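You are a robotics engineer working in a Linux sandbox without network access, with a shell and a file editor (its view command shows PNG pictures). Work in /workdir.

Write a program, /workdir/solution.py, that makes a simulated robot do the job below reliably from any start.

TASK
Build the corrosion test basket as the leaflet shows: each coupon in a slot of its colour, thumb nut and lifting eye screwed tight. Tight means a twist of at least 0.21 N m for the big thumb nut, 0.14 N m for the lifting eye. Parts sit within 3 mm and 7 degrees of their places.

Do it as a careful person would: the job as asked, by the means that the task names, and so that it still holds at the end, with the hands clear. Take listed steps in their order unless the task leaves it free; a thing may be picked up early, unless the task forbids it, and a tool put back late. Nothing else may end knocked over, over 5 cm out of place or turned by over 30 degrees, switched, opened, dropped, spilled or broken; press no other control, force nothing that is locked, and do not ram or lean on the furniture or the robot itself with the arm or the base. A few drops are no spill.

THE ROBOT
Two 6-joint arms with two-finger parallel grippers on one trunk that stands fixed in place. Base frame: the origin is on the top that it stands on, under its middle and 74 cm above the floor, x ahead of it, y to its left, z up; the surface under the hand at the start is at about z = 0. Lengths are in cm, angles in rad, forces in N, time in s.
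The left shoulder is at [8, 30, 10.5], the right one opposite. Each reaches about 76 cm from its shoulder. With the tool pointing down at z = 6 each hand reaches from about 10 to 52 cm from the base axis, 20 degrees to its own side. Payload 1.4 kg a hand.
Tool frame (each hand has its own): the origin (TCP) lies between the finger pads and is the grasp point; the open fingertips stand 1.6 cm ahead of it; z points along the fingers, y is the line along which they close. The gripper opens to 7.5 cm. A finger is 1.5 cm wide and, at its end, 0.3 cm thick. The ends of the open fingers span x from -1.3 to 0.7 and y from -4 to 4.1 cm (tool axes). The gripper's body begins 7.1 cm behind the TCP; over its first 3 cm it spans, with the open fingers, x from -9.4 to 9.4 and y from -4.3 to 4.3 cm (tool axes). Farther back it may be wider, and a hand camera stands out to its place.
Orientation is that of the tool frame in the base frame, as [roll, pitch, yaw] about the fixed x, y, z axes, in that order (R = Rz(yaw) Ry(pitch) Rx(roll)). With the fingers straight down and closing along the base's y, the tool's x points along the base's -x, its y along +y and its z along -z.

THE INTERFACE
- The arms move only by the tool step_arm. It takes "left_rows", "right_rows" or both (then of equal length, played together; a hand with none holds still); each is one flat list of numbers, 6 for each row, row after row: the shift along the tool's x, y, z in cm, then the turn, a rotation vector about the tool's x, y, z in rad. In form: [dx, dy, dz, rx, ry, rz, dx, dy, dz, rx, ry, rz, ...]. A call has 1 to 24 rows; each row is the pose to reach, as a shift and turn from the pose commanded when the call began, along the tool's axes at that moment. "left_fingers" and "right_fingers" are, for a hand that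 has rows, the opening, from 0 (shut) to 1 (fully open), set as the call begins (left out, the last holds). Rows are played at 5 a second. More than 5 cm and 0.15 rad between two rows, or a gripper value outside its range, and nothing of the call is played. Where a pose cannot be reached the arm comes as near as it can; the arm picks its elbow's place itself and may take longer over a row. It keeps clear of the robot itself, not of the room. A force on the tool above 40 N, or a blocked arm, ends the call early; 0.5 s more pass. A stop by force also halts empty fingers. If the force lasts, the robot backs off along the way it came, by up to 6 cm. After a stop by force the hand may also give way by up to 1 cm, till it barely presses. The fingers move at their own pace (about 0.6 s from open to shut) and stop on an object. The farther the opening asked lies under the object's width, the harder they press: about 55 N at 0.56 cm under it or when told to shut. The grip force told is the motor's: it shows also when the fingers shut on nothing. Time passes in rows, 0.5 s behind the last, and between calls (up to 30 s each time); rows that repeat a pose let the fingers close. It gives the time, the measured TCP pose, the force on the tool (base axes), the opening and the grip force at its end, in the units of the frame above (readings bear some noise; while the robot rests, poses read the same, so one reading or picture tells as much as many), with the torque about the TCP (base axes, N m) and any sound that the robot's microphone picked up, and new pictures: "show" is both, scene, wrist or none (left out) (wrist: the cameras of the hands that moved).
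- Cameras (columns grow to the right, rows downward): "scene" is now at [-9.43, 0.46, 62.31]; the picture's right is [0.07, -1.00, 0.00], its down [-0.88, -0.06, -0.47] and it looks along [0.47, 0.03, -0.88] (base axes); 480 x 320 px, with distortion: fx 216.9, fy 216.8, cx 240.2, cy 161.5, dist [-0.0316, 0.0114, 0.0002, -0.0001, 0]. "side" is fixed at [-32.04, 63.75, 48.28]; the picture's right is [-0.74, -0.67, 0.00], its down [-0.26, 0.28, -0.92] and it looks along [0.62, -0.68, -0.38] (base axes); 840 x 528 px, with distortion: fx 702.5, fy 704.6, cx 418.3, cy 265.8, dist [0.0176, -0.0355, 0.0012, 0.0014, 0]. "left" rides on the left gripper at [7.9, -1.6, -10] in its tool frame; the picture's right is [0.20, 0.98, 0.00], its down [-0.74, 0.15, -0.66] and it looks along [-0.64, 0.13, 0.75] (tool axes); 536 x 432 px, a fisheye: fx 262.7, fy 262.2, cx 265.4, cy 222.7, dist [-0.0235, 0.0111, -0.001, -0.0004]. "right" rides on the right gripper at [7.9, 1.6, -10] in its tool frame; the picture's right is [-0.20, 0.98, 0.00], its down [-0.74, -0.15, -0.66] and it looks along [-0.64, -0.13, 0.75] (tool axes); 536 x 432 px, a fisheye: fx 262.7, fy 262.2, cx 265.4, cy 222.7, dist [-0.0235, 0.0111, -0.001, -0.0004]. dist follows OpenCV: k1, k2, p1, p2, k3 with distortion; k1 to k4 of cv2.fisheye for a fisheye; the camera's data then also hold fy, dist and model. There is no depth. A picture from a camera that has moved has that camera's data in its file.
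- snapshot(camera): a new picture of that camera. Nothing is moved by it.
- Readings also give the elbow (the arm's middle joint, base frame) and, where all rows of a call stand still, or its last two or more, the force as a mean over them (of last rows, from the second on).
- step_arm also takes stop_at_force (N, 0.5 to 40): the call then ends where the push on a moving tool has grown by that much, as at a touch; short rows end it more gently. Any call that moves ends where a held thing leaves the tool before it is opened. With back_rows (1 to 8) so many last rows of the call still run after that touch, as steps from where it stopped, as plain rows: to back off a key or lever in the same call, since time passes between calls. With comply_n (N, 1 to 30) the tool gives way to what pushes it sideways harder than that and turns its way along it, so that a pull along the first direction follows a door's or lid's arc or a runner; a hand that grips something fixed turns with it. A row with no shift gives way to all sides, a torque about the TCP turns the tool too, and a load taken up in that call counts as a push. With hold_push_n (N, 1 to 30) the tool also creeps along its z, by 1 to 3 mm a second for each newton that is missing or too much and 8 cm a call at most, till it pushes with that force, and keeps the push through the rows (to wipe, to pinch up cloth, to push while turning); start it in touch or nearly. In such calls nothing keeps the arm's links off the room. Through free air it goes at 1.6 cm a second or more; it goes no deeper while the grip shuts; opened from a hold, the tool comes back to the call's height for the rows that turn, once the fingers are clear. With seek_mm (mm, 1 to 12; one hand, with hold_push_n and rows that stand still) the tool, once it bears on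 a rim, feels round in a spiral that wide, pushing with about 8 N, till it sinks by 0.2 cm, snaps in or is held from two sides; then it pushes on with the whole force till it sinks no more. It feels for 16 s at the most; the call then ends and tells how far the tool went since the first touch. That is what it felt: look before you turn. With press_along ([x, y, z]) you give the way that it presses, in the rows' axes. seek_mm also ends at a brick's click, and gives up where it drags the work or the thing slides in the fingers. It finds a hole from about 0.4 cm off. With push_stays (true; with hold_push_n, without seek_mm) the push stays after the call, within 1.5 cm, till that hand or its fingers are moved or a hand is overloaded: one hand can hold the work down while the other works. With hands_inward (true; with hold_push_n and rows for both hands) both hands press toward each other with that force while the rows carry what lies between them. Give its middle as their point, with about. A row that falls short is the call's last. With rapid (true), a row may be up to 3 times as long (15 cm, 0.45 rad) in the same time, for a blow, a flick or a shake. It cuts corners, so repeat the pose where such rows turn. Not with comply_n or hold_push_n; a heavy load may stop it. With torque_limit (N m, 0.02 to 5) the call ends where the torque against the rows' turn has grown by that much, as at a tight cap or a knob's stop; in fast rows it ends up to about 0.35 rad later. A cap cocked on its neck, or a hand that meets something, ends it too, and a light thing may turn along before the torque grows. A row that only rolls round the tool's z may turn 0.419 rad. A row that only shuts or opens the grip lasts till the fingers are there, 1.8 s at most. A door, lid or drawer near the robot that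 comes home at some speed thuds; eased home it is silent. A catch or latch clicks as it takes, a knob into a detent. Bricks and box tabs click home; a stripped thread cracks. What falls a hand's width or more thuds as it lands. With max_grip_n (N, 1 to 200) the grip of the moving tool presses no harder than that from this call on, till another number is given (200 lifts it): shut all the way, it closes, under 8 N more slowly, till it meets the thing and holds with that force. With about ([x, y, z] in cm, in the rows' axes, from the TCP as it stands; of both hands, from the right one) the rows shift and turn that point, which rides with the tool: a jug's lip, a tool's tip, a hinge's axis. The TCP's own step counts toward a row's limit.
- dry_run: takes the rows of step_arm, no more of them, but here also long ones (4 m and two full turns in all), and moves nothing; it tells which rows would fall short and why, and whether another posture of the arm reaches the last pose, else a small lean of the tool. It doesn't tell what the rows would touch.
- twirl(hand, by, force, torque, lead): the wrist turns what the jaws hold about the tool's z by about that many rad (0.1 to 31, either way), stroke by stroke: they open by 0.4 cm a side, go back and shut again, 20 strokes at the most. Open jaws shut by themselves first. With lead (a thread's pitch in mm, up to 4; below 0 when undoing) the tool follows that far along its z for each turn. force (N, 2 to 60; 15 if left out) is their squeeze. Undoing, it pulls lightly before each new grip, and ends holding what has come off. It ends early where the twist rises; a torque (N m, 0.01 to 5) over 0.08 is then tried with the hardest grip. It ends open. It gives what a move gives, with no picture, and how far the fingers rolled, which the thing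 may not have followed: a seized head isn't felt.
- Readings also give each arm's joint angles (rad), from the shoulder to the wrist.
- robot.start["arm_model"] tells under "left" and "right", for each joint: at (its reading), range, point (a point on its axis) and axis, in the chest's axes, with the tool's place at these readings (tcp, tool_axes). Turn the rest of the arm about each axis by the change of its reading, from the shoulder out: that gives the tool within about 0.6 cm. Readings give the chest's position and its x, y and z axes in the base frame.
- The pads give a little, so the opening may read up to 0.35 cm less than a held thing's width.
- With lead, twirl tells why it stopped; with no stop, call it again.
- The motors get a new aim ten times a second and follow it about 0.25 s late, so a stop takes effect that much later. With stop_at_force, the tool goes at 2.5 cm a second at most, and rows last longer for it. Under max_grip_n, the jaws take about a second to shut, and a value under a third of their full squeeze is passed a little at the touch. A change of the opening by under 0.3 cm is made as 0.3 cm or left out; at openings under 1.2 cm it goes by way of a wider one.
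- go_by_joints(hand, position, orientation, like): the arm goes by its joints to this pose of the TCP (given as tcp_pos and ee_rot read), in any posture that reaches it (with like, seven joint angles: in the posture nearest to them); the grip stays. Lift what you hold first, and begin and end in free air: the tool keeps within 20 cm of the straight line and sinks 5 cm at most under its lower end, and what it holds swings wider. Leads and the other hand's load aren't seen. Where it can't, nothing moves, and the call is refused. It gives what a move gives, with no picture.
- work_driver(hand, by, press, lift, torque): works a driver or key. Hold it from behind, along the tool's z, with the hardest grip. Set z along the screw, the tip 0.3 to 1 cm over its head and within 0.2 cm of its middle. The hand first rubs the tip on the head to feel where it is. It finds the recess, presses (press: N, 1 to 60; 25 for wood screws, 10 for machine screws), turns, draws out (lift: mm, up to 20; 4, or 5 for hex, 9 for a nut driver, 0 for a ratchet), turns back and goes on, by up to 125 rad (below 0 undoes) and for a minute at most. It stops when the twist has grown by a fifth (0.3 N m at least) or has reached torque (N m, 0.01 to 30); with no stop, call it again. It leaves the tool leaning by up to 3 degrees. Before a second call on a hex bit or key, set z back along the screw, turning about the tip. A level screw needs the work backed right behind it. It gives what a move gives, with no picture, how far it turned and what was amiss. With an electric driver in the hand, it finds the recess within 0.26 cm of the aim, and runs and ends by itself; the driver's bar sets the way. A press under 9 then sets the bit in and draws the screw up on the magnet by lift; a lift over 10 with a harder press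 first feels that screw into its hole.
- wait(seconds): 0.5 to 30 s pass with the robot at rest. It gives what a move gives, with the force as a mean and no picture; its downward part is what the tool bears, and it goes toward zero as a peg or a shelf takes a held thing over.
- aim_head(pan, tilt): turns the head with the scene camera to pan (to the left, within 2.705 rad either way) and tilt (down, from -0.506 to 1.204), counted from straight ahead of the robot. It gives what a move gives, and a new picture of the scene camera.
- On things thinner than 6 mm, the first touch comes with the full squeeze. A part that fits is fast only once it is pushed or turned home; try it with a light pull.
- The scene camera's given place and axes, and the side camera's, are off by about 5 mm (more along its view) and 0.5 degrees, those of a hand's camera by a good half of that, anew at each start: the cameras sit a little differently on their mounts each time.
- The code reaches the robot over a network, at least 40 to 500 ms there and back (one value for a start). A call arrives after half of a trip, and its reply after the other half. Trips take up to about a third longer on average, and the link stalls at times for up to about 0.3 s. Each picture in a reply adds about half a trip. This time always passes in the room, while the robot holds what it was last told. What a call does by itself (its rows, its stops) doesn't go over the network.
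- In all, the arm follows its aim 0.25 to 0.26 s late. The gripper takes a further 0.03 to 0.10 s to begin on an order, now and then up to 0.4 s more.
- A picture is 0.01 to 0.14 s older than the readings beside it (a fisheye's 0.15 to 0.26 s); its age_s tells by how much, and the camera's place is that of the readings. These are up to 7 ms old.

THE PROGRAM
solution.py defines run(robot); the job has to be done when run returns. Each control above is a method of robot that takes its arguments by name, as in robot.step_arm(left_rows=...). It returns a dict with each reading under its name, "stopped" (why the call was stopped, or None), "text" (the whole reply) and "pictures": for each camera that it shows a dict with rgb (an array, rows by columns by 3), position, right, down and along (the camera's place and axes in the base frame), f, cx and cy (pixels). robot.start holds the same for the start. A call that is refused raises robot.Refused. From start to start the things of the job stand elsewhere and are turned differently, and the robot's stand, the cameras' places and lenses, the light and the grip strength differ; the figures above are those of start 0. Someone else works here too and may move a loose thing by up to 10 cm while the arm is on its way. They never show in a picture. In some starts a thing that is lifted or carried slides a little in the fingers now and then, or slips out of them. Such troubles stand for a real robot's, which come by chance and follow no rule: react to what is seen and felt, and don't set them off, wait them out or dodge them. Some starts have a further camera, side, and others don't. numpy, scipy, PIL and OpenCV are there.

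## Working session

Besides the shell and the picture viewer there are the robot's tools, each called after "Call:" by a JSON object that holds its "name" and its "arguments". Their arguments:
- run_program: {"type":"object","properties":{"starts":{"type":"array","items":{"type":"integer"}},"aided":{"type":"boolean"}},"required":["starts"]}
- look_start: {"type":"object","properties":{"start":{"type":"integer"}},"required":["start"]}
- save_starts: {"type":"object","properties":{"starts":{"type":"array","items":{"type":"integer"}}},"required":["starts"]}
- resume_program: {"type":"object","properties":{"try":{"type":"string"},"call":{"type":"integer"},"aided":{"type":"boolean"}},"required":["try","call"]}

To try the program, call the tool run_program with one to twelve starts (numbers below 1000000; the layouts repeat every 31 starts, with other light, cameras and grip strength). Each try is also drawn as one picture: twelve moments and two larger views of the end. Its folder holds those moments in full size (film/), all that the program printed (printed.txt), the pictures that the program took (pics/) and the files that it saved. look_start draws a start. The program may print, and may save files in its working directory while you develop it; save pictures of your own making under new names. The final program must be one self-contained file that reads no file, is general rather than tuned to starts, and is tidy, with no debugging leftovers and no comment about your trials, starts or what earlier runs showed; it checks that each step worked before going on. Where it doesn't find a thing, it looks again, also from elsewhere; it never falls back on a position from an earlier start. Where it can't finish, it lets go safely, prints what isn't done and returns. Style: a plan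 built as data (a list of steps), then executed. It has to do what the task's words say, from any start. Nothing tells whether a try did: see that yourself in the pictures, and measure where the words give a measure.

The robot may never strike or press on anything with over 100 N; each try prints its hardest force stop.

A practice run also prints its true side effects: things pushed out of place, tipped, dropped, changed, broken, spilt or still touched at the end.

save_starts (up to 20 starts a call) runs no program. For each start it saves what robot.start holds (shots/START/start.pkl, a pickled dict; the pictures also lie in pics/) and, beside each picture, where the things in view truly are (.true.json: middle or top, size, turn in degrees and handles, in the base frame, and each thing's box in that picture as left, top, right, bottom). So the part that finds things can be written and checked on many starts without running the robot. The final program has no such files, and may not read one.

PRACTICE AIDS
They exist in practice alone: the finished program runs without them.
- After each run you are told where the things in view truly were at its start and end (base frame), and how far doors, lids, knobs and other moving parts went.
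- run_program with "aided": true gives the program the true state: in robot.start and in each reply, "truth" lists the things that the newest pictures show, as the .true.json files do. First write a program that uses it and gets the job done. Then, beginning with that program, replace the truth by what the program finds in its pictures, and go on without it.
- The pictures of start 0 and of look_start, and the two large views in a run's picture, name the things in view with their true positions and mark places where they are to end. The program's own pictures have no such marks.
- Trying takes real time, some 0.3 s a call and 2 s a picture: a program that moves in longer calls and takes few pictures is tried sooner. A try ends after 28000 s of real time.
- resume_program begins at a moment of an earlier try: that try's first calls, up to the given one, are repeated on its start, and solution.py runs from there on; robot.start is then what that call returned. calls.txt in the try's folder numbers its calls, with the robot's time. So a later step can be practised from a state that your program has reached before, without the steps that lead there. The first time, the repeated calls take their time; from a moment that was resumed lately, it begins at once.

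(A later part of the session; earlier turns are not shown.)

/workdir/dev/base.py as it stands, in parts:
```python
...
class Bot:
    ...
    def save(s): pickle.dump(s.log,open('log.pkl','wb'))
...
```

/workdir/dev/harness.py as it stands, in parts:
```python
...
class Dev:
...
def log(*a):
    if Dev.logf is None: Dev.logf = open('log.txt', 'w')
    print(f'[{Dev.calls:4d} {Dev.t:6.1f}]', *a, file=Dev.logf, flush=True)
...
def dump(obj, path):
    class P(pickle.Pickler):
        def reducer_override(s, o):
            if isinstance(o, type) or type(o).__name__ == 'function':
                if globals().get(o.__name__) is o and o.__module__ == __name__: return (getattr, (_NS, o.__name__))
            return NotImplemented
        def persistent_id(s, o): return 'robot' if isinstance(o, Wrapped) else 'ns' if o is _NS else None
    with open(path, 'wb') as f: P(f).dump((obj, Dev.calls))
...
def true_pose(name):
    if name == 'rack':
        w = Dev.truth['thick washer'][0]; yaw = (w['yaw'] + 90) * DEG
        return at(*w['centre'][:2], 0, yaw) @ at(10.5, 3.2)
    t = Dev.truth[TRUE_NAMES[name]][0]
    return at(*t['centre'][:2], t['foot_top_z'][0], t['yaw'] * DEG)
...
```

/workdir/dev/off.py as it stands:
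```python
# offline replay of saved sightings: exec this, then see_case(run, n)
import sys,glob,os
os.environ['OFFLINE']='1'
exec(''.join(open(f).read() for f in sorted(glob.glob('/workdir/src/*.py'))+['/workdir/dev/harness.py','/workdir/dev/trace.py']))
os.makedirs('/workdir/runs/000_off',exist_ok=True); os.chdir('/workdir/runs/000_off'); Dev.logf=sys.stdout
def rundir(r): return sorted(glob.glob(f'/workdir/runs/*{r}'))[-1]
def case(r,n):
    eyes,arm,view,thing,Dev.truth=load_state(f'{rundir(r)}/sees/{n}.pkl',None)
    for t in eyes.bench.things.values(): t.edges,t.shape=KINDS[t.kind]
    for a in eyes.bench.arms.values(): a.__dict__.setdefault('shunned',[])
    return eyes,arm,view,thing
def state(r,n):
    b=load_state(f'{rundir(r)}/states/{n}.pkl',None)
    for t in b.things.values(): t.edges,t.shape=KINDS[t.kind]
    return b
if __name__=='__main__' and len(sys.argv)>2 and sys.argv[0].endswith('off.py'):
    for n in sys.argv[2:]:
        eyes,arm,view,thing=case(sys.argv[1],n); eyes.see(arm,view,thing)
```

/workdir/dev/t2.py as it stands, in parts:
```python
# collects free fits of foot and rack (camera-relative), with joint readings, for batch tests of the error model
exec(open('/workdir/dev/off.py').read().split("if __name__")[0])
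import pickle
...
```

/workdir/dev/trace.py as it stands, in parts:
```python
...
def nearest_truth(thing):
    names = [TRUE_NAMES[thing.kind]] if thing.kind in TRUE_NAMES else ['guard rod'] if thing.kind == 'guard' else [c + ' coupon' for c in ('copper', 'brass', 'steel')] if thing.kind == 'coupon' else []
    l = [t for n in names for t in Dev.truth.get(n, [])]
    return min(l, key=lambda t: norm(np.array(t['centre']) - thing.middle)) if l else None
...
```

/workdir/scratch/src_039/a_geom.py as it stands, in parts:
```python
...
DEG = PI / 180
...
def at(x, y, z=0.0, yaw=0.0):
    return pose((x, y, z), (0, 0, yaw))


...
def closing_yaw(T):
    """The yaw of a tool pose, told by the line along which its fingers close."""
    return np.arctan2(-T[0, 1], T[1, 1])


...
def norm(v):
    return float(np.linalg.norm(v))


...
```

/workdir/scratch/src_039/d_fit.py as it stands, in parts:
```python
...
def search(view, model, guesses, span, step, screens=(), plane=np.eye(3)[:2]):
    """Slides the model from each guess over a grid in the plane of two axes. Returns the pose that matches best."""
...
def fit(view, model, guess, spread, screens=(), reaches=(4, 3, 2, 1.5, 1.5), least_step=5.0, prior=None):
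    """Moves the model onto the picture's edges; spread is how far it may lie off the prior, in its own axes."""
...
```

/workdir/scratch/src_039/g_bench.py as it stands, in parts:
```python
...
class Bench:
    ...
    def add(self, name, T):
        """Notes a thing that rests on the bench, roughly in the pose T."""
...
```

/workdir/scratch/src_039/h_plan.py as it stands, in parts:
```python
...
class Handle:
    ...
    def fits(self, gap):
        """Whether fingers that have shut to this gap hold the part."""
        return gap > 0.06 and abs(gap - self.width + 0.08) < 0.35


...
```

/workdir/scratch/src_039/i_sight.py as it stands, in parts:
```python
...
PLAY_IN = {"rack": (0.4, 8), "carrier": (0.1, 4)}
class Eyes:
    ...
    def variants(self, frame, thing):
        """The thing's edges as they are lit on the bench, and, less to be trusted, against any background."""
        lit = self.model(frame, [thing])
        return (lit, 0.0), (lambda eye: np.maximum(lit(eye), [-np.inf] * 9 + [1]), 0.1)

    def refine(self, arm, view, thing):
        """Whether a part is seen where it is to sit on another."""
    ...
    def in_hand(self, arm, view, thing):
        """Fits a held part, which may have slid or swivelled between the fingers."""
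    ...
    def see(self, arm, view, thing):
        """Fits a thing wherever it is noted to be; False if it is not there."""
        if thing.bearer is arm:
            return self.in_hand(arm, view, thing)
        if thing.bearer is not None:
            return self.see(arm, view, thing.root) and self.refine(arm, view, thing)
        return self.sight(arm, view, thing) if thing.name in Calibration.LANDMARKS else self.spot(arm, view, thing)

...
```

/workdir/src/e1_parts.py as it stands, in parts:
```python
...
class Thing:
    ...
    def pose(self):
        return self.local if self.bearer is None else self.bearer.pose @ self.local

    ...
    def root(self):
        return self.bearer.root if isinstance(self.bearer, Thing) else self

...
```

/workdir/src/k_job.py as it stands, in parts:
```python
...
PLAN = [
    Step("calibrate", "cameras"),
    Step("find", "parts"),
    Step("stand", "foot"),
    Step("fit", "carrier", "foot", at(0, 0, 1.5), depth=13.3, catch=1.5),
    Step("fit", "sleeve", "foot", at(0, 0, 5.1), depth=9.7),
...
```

View /workdir/scratch/a.png

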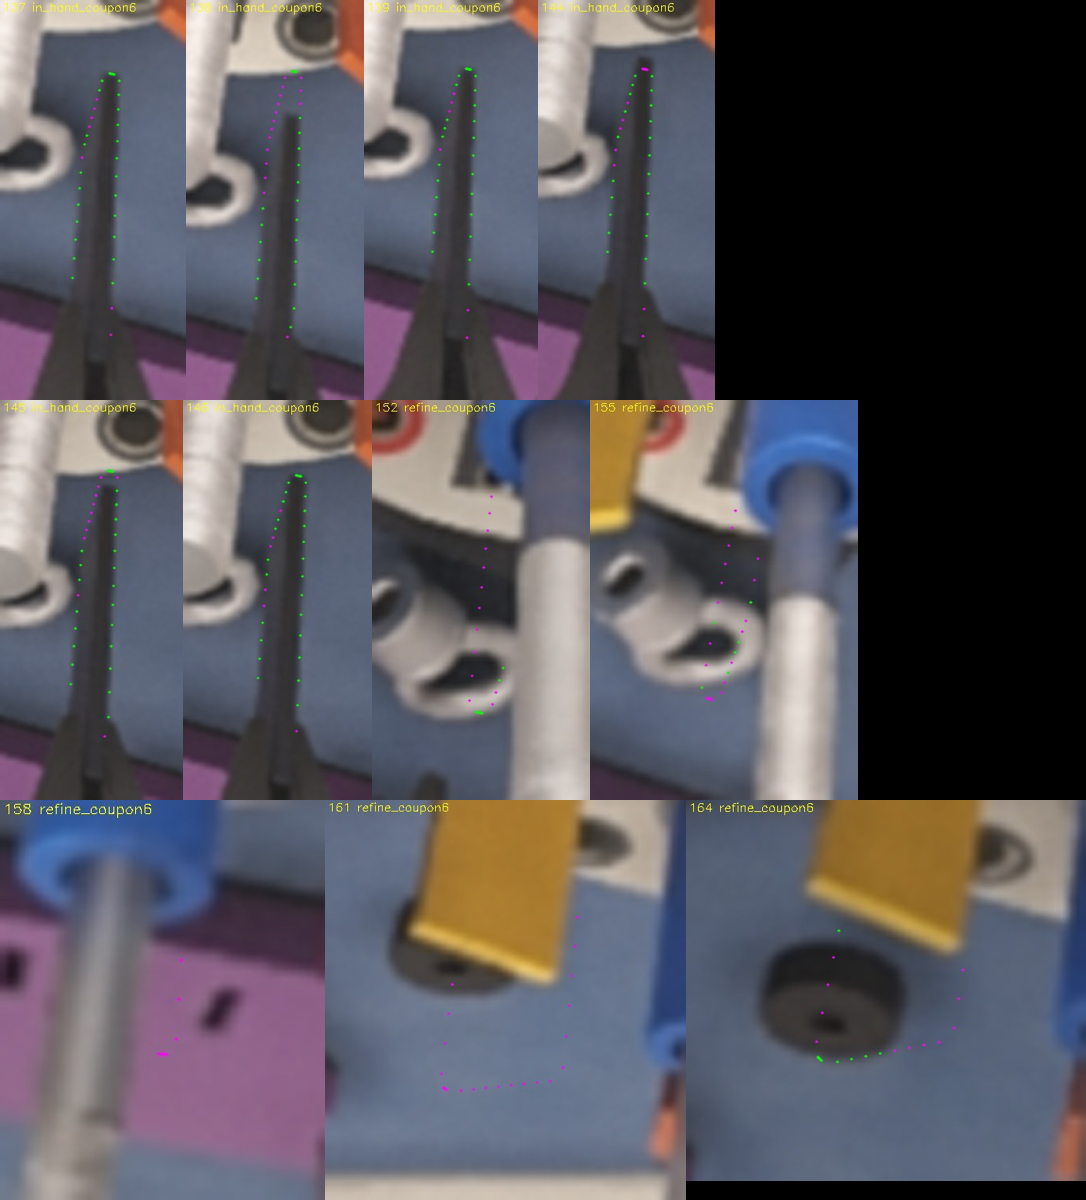

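```bash
cd /workdir && python3 - <<'EOF'
import glob,re,collections,numpy as np
rows=[]
for f in sorted(glob.glob('/workdir/runs/03[7-9]_start*/log.txt')+glob.glob('/workdir/runs/040_start*/log.txt')):
    seen=set(); L=open(f,errors='ignore').read().split('\n'); fits=[]
    for i,l in enumerate(L):
        m=re.search(r'in_hand_\S+ share (\S+)',l)
        if m: fits.append(m.group(1))
        m=re.search(r'\[\s*(\d+).*=see (\w+) (\w+) ((?:coupon|guard rod) \d) est \[(.*?)\].*tilt (\S+) inhand \[(.*?)\] TRUE \[(.*?)\] z0 (\S+) yaw \S+ tilt (\d+)',l)
        if '=see' in l and m:
            est=np.array(m.group(5).split(),float); dz=float(m.group(9))-est[2]
            rows.append((f.split('/')[3],int(m.group(1)),m.group(3),m.group(4),m.group(4) not in seen,round(dz,2),m.group(7),m.group(6),m.group(10),m.group(2),fits)); seen.add(m.group(4))
        if '=see' in l: fits=[]
for first in (True,False):
    d=np.array([r[5] for r in rows if r[4]==first]); print(first,len(d),np.percentile(d,[0,1,5,25,50,75,95,99,100]))
for r in rows:
    if (abs(r[5])>.33 and abs(r[5])<3) or r[0]=='040_start175': print(*r[:-1],' '.join(r[-1]))
EOF
```

```text
True 423 [-0.75   -0.4    -0.239  -0.09    0.01    0.07    0.179   0.3678  0.4   ]
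False 54 [-0.73   -0.5392 -0.334  -0.09   -0.005   0.06    0.1845  0.5267  0.85  ]
037_start138 106 left coupon 1 True 0.34 0.91 0.01 6.84 0.9 1 True 1.00 1.00 1.00 1.00 1.00 1.00
037_start140 158 right coupon 2 False -0.73 -1.43  0.05  6.21 4.2 5 True 0.57 0.55 0.93 0.57 0.55 0.93
037_start146 125 right coupon 1 True -0.75 0.97 0.04 7.1  1.0 1 True 1.00 1.00 1.00 1.00 1.00 1.00
038_start148 141 left coupon 2 True 0.37  1.36 -0.02  8.35 0.3 0 True 0.74 0.87 0.87 0.74 0.87 0.87
038_start148 182 right coupon 4 True 0.36  1.17 -0.02  8.2  0.6 1 True 0.95 1.00 1.00 0.95 1.00 1.00
038_start149 105 right coupon 1 True -0.37 1.06 0.02 7.13 0.7 1 True 0.97 0.97 0.97 0.97 0.97 0.97
038_start151 255 left coupon 3 True -0.38  0.6  -0.02  6.86 0.3 1 True 0.91 0.91 0.91 0.91 0.91 0.91
038_start151 353 right guard rod 2 True 0.4 -2.    0.04  6.94 0.4 1 True 0.86 0.78 0.82 0.86 0.75 0.82
038_start152 216 right coupon 6 True -0.4 -1.05 -0.    6.95 0.5 0 True 0.97 0.97 0.97 0.97 0.97 0.97
038_start152 275 right guard rod 3 True -0.5 4.35 0.01 6.13 0.5 1 True 0.83 0.61 0.84 0.87 0.62 0.88
038_start154 296 right guard rod 2 True -0.52 -2.11  0.02  6.94 1.0 1 True 0.86 0.63 0.85 0.86 0.63 0.75
038_start157 110 right coupon 1 True -0.39 1.14 0.03 7.   1.0 1 True 0.86 0.86 0.85 0.86 0.86 0.85
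038_start157 164 left coupon 3 False -0.36  1.75 -0.02  7.   1.7 1 True 0.97 0.94 0.95 0.97 0.94 0.95
039_start151 119 left coupon 2 True -0.41  0.72 -0.05  7.18 0.3 1 True 0.97 1.00 1.00 0.97 1.00 1.00
039_start160 167 right coupon 5 True -0.38 1.83 0.04 6.72 0.7 3 True 0.94 0.97 0.97 0.94 0.97 0.97
039_start160 174 right coupon 5 False -0.37 1.82 0.04 6.72 0.5 3 True 0.89 0.86 0.86 0.89 0.86 0.86
040_start172 238 right guard rod 1 True 0.38 -0.05 -0.05  7.49 0.4 0 True 0.58 0.65 0.65 0.56 0.65 0.68
040_start173 282 right guard rod 3 True -0.4 4.49 0.02 5.8  1.2 0 True 0.90 0.87 0.90 0.90 0.93 0.93
040_start175 141 left coupon 1 True -0.02 0.54 0.01 7.1  0.3 0 True 0.97 0.97 0.97 0.97 0.97 0.97
040_start175 159 left coupon 2 True 0.37 0.66 0.02 7.43 0.3 0 True 0.83 0.89 0.89 0.83 0.89 0.89
040_start175 214 right coupon 3 True -0.23 5.75 0.04 3.11 90.3 90 True 0.78 0.78 0.83 0.78 0.78 0.83
040_start175 232 right coupon 3 False 0.11  5.12 -0.01  4.15 0.6 0 True 1.00 1.00 1.00 1.00 1.00 1.00
040_start175 256 left coupon 4 True 0.0 3.81 0.04 6.24 0.3 0 True 0.84 0.86 0.86 0.84 0.86 0.86
040_start175 273 left coupon 5 True 0.01 1.47 0.06 6.67 0.7 1 True 1.00 1.00 0.97 1.00 1.00 0.97
040_start175 292 left coupon 6 True 0.38 1.56 0.09 7.12 1.6 1 True 0.81 0.60 0.83 0.81 0.60 0.83
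040_start175 300 left coupon 6 False 0.85 1.98 0.06 7.52 1.0 3 True 0.63 0.71 0.83 0.63 0.71 0.83
040_start175 333 left guard rod 1 True -0.04 -2.24 -0.04  7.15 1.2 0 True 0.71 0.61 0.76 0.71 0.70 0.76
040_start175 356 right guard rod 2 True 0.11 -0.89  0.01  7.33 1.2 1 True 0.79 0.80 0.80 0.79 0.80 0.75
040_start175 377 right guard rod 3 True 0.12 -1.14 -0.02  7.27 0.9 0 True 0.78 0.67 0.72 0.74 0.67 0.72
```

```bash
cd /workdir && cat > dev/t10.py <<'EOF'
import sys
exec(open('/workdir/dev/off.py').read().split("if __name__")[0].replace("'/workdir/src/*.py'","'/workdir/'+sys.argv[1]+'/*.py'"))
Dev.logf=open(os.devnull,'w')
import re
for pat in sys.argv[2:]:
  for d in sorted(glob.glob(f'/workdir/runs/{pat}_start*')):
    run=d.split('/')[-1]; L=open(d+'/log.txt',errors='ignore').read(); done=set(); out=[]
    for n,name in re.findall(r'fit(\d+) in_hand_(\S+)',L):
        if not os.path.exists(f'{d}/sees/{n}.pkl') or name in done: continue
        done.add(name)
        eyes,arm,view,thing=case(run,n); t=nearest_truth(thing)
        if t is None or thing.kind not in('coupon','guard') or thing.lying: continue
        foot=eyes.bench.things['foot']; before=thing.local.copy()
        eyes.see(arm,view,foot); off=true_pose('foot')[:3,3]-foot.pose[:3,3]
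        P=thing.middle; dlt=np.array(t['centre'])-off-P
        R=at(0,0,0,closing_yaw(arm.pose))[:3,:3]; dl=R.T@dlt
        eyes.in_hand(arm,view,thing); e=R.T@(thing.middle-P)
        if max(abs(dl[0]),abs(dl[2]))>.3 or norm(e)>.3: print(run,n,name,arm.side,'true shift',dl,'tilt',t['tilt'],'est shift',e,'lean',round(np.arcsin(-arm.pose[2,0])/DEG),flush=True)
EOF
(python3 dev/t10.py src 039 040 > scratch/t10a.txt 2>&1 &); python3 dev/t10.py scratch/src_038 037 038 > scratch/t10b.txt 2>&1; sleep 20; cat scratch/t10a.txt scratch/t10b.txt | cut -c1-150
```

```text
039_start151 61 coupon2 left true shift [ 0.16  0.07 -0.39] tilt 1 est shift [-0.11 -0.04 -0.03] lean 6
039_start160 83 coupon5 right true shift [-0.08  0.05 -0.38] tilt 3 est shift [-0.16  0.02 -0.05] lean 16
040_start175 74 coupon2 left true shift [0.03 0.08 0.12] tilt 0 est shift [ 0.04  0.02 -0.59] lean 5
040_start175 137 coupon6 left true shift [0.07 0.12 0.51] tilt 1 est shift [0.24 0.06 0.07] lean 15
040_start175 177 guardrod2 right true shift [-0.15  0.01  0.01] tilt 1 est shift [ 0.04 -0.02 -0.32] lean -10
037_start130 82 coupon4 left true shift [-0.16  0.17 -1.08] tilt 1 est shift [-0.03 -0.01 -1.33] lean 15
037_start135 86 coupon4 right true shift [ 0.17  0.15 -0.85] tilt 1 est shift [ 0.06 -0.01 -1.04] lean 35
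037_start135 138 guardrod2 right true shift [ 0.01 -0.12 -1.03] tilt 1 est shift [ 0.1   0.05 -1.03] lean -20
037_start141 122 guardrod1 right true shift [0.31 0.18 0.2 ] tilt 0 est shift [ 0.05  0.02 -0.  ] lean 0
037_start143 102 coupon5 left true shift [-0.    0.02 -0.9 ] tilt 2 est shift [ 0.03  0.02 -1.29] lean 35
038_start148 66 coupon2 left true shift [ 0.02  0.08 -0.83] tilt 0 est shift [-0.02 -0.01 -1.25] lean 10
038_start148 87 coupon4 right true shift [-0.15  0.01 -0.4 ] tilt 1 est shift [ 0.06 -0.01 -1.08] lean 10
038_start148 105 coupon5 right true shift [ 0.09  0.09 -0.8 ] tilt 1 est shift [ 0.1   0.04 -0.85] lean 0
```

```bash
cd /workdir && cat > dev/t11.py <<'EOF'
# shares of refine on filled and on empty seats
import sys
exec(open('/workdir/dev/off.py').read().split("if __name__")[0])
Dev.logf=open(os.devnull,'w'); fit=_fit
import re,pickle
def best(eyes,arm,view,thing):
    screens, spread = eyes.screens(arm, [thing]), [0.08, 0.08, 0.1, 0.02, 0.02, 0.05]; out=[]
    for yaw in (np.array([0, 15, -15, 30, 45]) * DEG if thing.kind == "eye" else (0.0,)):
        for model, doubt in eyes.variants(thing.pose, thing):
            guess = thing.pose @ at(0, 0, 0, yaw)
            if thing.bearer.kind in PLAY_IN:
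                span, most = PLAY_IN[thing.bearer.kind]
                leaning = [guess @ pose(rotvec=(tilt * DEG, 0, 0)) for tilt in range(-most, most + 1, 2)]
                guess = search(view, model, leaning, span, 0.1, screens)
            found = fit(view, model, guess, spread, screens, (3, 2, 1.5, 1.5))
            out.append((found.share-doubt if found.count>=8 else 0,found.count))
    return max(out)
R=[]
for d in sorted(glob.glob(f'/workdir/runs/{sys.argv[1]}_start*')):
    run=d.split('/')[-1]; L=open(d+'/log.txt',errors='ignore').read()
    have=sorted(int(os.path.basename(p)[:-4]) for p in glob.glob(d+'/sees/*.pkl')); done=set()
    for n,name in re.findall(r'fit(\d+) refine_(\S+)',L):
        k=max(h for h in have if h<=int(n))
        if k in done: continue
        done.add(k); eyes,arm,view,thing=case(run,k)
        if thing.root.name!='foot' or not eyes.see(arm,view,thing.root): continue
        if not (run=='040_start175' and thing.name=='coupon 6'): R.append((run,k,thing.name,thing.kind,True,*best(eyes,arm,view,thing)))
        T=eyes.bench.things
        steps=[s for s in PLAN if s.action=='fit' and T[s.part].root.name!='foot']
        for s in [s for s in steps if s is steps[0] or T[s.part].kind in('coupon','guard')]:
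            p=T[s.part]; old=p.local,p.bearer; p.local,p.bearer=s.seat,T[s.on]
            R.append((run,k,p.name,p.kind,False,*best(eyes,arm,view,p))); p.local,p.bearer=old
pickle.dump(R,open(f'/workdir/scratch/refine_{sys.argv[1]}.pkl','wb'))
EOF
(python3 dev/t11.py 039 > scratch/t11a.txt 2>&1 &); timeout 570 python3 dev/t11.py 040; sleep 15; cat scratch/t11a.txt; python3 - <<'EOF'
import pickle,glob,numpy as np,collections
R=[r for f in glob.glob('/workdir/scratch/refine_*.pkl') for r in pickle.load(open(f,'rb'))]
for k in ('carrier','sleeve','coupon','guard','keeper','washer','nut','eye'):
    p=sorted(round(r[5],2) for r in R if r[3]==k and r[4]); n=sorted((round(r[5],2),r[6]) for r in R if r[3]==k and not r[4])
    print(k,len(p),'pos low',p[:12],'| neg',len(n),n[-8:])
EOF
```

```text
carrier 24 pos low [0.96, 0.97, 0.98, 0.99, 0.99, 0.99, 0.99, 1.0, 1.0, 1.0, 1.0, 1.0] | neg 0 []
sleeve 24 pos low [0.73, 0.75, 0.79, 0.79, 0.81, 0.81, 0.81, 0.84, 0.84, 0.84, 0.87, 0.87] | neg 24 [(0.14, 9), (0.15, 9), (0.15, 9), (0.16, 9), (0.19, 11), (0.19, 11), (0.2, 10), (0.29, 15)]
coupon 150 pos low [0, 0, 0, 0, 0, 0.32, 0.45, 0.5, 0.5, 0.56, 0.58, 0.64] | neg 669 [(0.9, 9), (0.91, 40), (0.91, 40), (1.0, 11), (1.0, 15), (1.0, 15), (1.0, 16), (1.0, 17)]
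guard 74 pos low [0.39, 0.47, 0.5, 0.5, 0.52, 0.52, 0.52, 0.54, 0.57, 0.57, 0.59, 0.59] | neg 683 [(0.82, 23), (0.83, 26), (0.83, 26), (0.86, 27), (0.86, 27), (0.86, 27), (0.86, 27), (1.0, 8)]
keeper 24 pos low [0.73, 0.75, 0.76, 0.77, 0.77, 0.78, 0.79, 0.81, 0.81, 0.82, 0.82, 0.82] | neg 24 [(0.08, 9), (0.08, 11), (0.08, 12), (0.09, 12), (0.11, 12), (0.14, 9), (0.19, 11), (0.22, 15)]
washer 24 pos low [0.77, 0.81, 0.85, 0.85, 0.87, 0.88, 0.88, 0.89, 0.9, 0.9, 0.92, 0.92] | neg 24 [(0, 4), (0, 4), (0, 5), (0, 5), (0, 6), (0, 7), (0.21, 8), (0.25, 9)]
nut 48 pos low [0.58, 0.58, 0.62, 0.63, 0.65, 0.65, 0.68, 0.68, 0.68, 0.69, 0.7, 0.7] | neg 24 [(0, 6), (0, 6), (0, 7), (0, 7), (0, 7), (0.11, 8), (0.11, 8), (0.12, 8)]
eye 48 pos low [0.38, 0.41, 0.43, 0.43, 0.43, 0.44, 0.44, 0.47, 0.49, 0.49, 0.49, 0.5] | neg 48 [(0.06, 11), (0.07, 9), (0.08, 11), (0.11, 12), (0.14, 8), (0.14, 8), (0.16, 15), (0.18, 16)]
```

```bash
cd /workdir && python3 - <<'EOF'
import pickle,glob,numpy as np,collections
R=[r for f in glob.glob('/workdir/scratch/refine_*.pkl') for r in pickle.load(open(f,'rb'))]
for k in ('coupon','guard'):
    n=np.array([r[5] for r in R if r[3]==k and not r[4]]); print(k,[(t,round((n>t).mean(),3)) for t in (.48,.55,.6,.7,.8)])
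    print([(r[0][-3:],r[1],r[2][-1],round(r[5],2),r[6]) for r in R if r[3]==k and not r[4] and r[5]>.6])
    print('pos',[(r[0][-3:],r[1],r[2][-1],round(r[5],2),r[6]) for r in R if r[3]==k and r[4] and r[5]<.62])
    print('count pos',np.percentile([r[6] for r in R if r[3]==k and r[4] and r[5]>.48],[0,2,5,10,25,50]))
EOF
```

```text
coupon [(0.48, np.float64(0.323)), (0.55, np.float64(0.25)), (0.6, np.float64(0.191)), (0.7, np.float64(0.079)), (0.8, np.float64(0.03))]
[('151', 34, '1', 0.8, 35), ('151', 34, '2', 0.62, 26), ('151', 46, '2', 0.68, 30), ('151', 46, '3', 0.75, 33), ('151', 46, '4', 0.68, 30), ('151', 57, '4', 0.73, 32), ('151', 75, '5', 0.77, 34), ('158', 23, '6', 0.64, 27), ('158', 33, '1', 0.86, 38), ('158', 33, '3', 0.79, 23), ('158', 33, '4', 0.62, 26), ('158', 44, '4', 0.77, 34), ('158', 54, '5', 0.62, 26), ('159', 38, '1', 0.68, 30), ('159', 38, '5', 0.79, 15), ('159', 38, '6', 0.7, 31), ('159', 49, '3', 0.62, 26), ('159', 49, '4', 0.62, 26), ('159', 60, '5', 0.62, 26), ('160', 26, '3', 0.71, 30), ('160', 38, '4', 0.67, 28), ('160', 38, '5', 0.67, 28), ('161', 48, '2', 0.81, 17), ('161', 69, '5', 0.7, 31), ('161', 80, '6', 0.67, 28), ('162', 31, '3', 0.7, 31), ('162', 44, '1', 0.64, 28), ('162', 44, '2', 0.73, 32), ('162', 44, '4', 0.68, 30), ('162', 54, '4', 0.62, 26), ('162', 76, '6', 0.64, 27), ('163', 52, '1', 0.68, 27), ('163', 52, '3', 0.69, 25), ('163', 52, '4', 0.7, 31), ('163', 52, '5', 0.7, 19), ('163', 52, '6', 1.0, 11), ('163', 62, '4', 0.77, 34), ('164', 50, '2', 0.8, 35), ('164', 61, '4', 0.62, 26), ('164', 79, '5', 0.68, 30), ('164', 93, '6', 0.62, 26), ('164', 104, '6', 0.64, 27), ('165', 38, '1', 0.71, 30), ('165', 57, '3', 0.64, 28), ('165', 57, '4', 0.82, 36), ('165', 57, '5', 0.63, 17), ('165', 57, '6', 1.0, 15), ('165', 68, '5', 0.62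, 26), ('165', 79, '5', 0.62, 26), ('165', 90, '6', 0.62, 26), ('166', 50, '1', 0.9, 9), ('166', 50, '4', 0.61, 22), ('166', 50, '5', 0.61, 27), ('166', 91, '5', 0.64, 28), ('166', 91, '6', 0.61, 27), ('167', 26, '2', 0.71, 30), ('167', 37, '2', 0.64, 28), ('167', 37, '4', 0.91, 40), ('167', 37, '5', 0.64, 23), ('167', 70, '6', 0.62, 26), ('168', 27, '4', 0.62, 26), ('168', 39, '1', 0.87, 13), ('168', 39, '4', 0.75, 33), ('168', 39, '5', 0.69, 25), ('168', 61, '4', 0.62, 26), ('168', 61, '5', 0.64, 27), ('169', 40, '1', 0.64, 27), ('169', 40, '2', 0.69, 29), ('169', 52, '1', 0.89, 39), ('169', 52, '2', 0.61, 11), ('169', 52, '3', 1.0, 16), ('169', 52, '6', 0.86, 38), ('169', 73, '5', 0.66, 29), ('170', 39, '5', 0.75, 21), ('170', 51, '4', 0.75, 33), ('170', 51, '5', 0.75, 27), ('170', 80, '5', 0.64, 23), ('171', 42, '1', 0.64, 23), ('171', 42, '2', 0.75, 21), ('171', 53, '2', 0.77, 34), ('171', 87, '4', 0.64, 27), ('171', 87, '5', 0.77, 34), ('171', 97, '6', 0.64, 27), ('172', 46, '2', 0.62, 26), ('172', 58, '1', 0.66, 29), ('172', 58, '4', 0.63, 17), ('172', 68, '4', 0.61, 27), ('172', 97, '6', 0.69, 29), ('173', 56, '4', 0.91, 40), ('173', 56, '5', 0.85, 28), ('173', 66, '4', 0.61, 27), ('173', 76, '5', 0.64, 28), ('174', 52, '3', 0.67, 22), ('174', 52, '4', 0.84, 37), ('174', 67, '3', 0.65, 11), ('174', 97, '4', 0.62, 26), ('174', 108, '6', 0.62, 26), ('175', 43, '2', 0.64, 18), ('175', 61, '2', 0.61, 22), ('175', 61, '6', 0.69, 22), ('175', 81, '5', 0.62, 26), ('176', 26, '1', 0.69, 25), ('176', 26, '2', 0.74, 31), ('176', 45, '1', 0.64, 28), ('176', 45, '2', 0.77, 20), ('176', 45, '3', 0.8, 35), ('176', 45, '4', 0.61, 27), ('176', 66, '5', 0.86, 38), ('176', 77, '6', 0.66, 29), ('177', 34, '4', 0.66, 29), ('177', 34, '5', 0.69, 25), ('177', 52, '1', 0.82, 36), ('177',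 52, '2', 0.7, 31), ('177', 52, '6', 0.75, 33), ('177', 85, '5', 0.81, 34), ('178', 38, '1', 0.62, 26), ('178', 60, '1', 0.73, 32), ('178', 60, '2', 0.84, 37), ('178', 60, '3', 1.0, 17), ('178', 60, '4', 1.0, 15), ('178', 78, '4', 0.64, 27), ('179', 48, '4', 0.69, 29), ('179', 70, '5', 0.8, 35), ('180', 60, '2', 0.63, 24), ('180', 60, '3', 0.62, 16), ('180', 60, '5', 0.7, 31), ('180', 60, '6', 0.66, 29), ('180', 82, '5', 0.61, 27)]
pos [('164', 79, '2', 0, 0), ('166', 113, '6', 0.45, 10), ('166', 116, '6', 0, 0), ('169', 73, '2', 0.32, 8), ('169', 78, '2', 0.5, 8), ('169', 89, '3', 0, 5), ('172', 68, '1', 0.56, 10), ('174', 78, '1', 0, 5), ('174', 82, '1', 0, 5), ('176', 98, '5', 0.58, 11), ('180', 71, '1', 0.5, 9)]
count pos [ 8.   10.84 13.1  16.   18.   21.  ]
guard [(0.48, np.float64(0.123)), (0.55, np.float64(0.083)), (0.6, np.float64(0.072)), (0.7, np.float64(0.032)), (0.8, np.float64(0.012))]
[('151', 46, '1', 0.68, 19), ('151', 57, '2', 0.64, 18), ('151', 119, '1', 0.61, 17), ('151', 129, '3', 0.86, 27), ('158', 54, '2', 0.65, 21), ('158', 112, '1', 0.68, 19), ('158', 134, '3', 0.71, 20), ('159', 60, '2', 0.64, 18), ('159', 145, '3', 0.83, 26), ('160', 38, '2', 0.61, 20), ('162', 31, '1', 0.61, 17), ('162', 87, '3', 0.68, 19), ('162', 116, '1', 0.65, 21), ('162', 126, '3', 0.86, 27), ('162', 137, '3', 0.61, 20), ('163', 41, '1', 0.71, 20), ('163', 62, '2', 0.61, 17), ('164', 79, '2', 0.61, 20), ('164', 143, '3', 0.83, 26), ('165', 57, '2', 0.63, 11), ('165', 68, '2', 0.68, 19), ('165', 90, '3', 0.64, 18), ('165', 132, '3', 0.71, 20), ('167', 26, '1', 0.71, 20), ('167', 37, '1', 0.69, 9), ('167', 81, '3', 0.65, 21), ('167', 101, '1', 0.86, 27), ('167', 121, '3', 0.64, 18), ('168', 124, '3', 0.79, 25), ('169', 126, '1', 0.69, 22), ('171', 53, '1', 1.0, 8), ('171',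 144, '2', 0.76, 24), ('172', 46, '1', 0.79, 25), ('173', 119, '1', 0.79, 25), ('173', 129, '2', 0.79, 25), ('174', 97, '2', 0.72, 23), ('174', 151, '2', 0.71, 20), ('174', 162, '3', 0.68, 19), ('175', 61, '1', 0.82, 23), ('175', 184, '3', 0.64, 18), ('176', 45, '1', 0.72, 23), ('176', 66, '2', 0.86, 27), ('178', 99, '3', 0.69, 22), ('179', 48, '2', 0.61, 17), ('179', 70, '2', 0.68, 19), ('179', 81, '3', 0.64, 18), ('179', 124, '2', 0.61, 17), ('180', 41, '1', 0.72, 23), ('180', 104, '3', 0.71, 20)]
pos [('159', 155, '3', 0.62, 16), ('160', 151, '3', 0.61, 17), ('162', 126, '1', 0.59, 16), ('162', 137, '2', 0.52, 11), ('163', 146, '2', 0.47, 16), ('163', 149, '2', 0.39, 11), ('163', 152, '2', 0.57, 16), ('164', 153, '2', 0.59, 16), ('167', 111, '1', 0.61, 17), ('168', 114, '1', 0.59, 16), ('170', 153, '3', 0.6, 9), ('171', 154, '2', 0.57, 12), ('172', 138, '1', 0.61, 17), ('177', 137, '2', 0.52, 14), ('177', 147, '3', 0.5, 8), ('178', 142, '1', 0.5, 14), ('179', 124, '1', 0.52, 14), ('180', 146, '2', 0.54, 14)]
count pos [ 8.    9.42 11.   13.   16.   18.  ]
```

```bash
cd /workdir && cat > dev/t12.py <<'EOF'
import sys
exec(open('/workdir/dev/off.py').read().split("if __name__")[0])
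Dev.logf=open(os.devnull,'w')
import shutil; shutil.rmtree('fits',ignore_errors=True)
ids=[]
for a in sys.argv[1:]:
    run,k,name=a.split(':'); name=('coupon ' if name[0]=='c' else 'guard rod ')+name[1]
    eyes,arm,view,thing=case('0'+run[:2]+'_start'+run[2:],k); eyes.see(arm,view,thing.root)
    s=next(s for s in PLAN if s.part==name); T=eyes.bench.things; p=T[name]; p.local,p.bearer=s.seat,T[s.on]
    print(a,eyes.refine(arm,view,p)); ids.append(Dev.n)
ims=[Image.open(f'fits/{i:03d}.jpg') for i in ids]; ims=[im.resize((int(im.width*330/max(im.size)),int(im.height*330/max(im.size)))) for im in ims]
W=Image.new('RGB',(1320,330*((len(ims)+3)//4)))
for i,im in enumerate(ims): W.paste(im,(330*(i%4),330*(i//4)))
W.save('/workdir/scratch/a.png')
EOF
python3 dev/t12.py 39151:34:c1 39151:46:c3 39158:33:c1 39158:54:c5 39167:37:c4 39163:52:c6 39151:129:g3 39162:126:g3
```

```text
39151:34:c1 True
39151:46:c3 True
39158:33:c1 True
39158:54:c5 True
39167:37:c4 True
39163:52:c6 True
39151:129:g3 True
39162:126:g3 True
```

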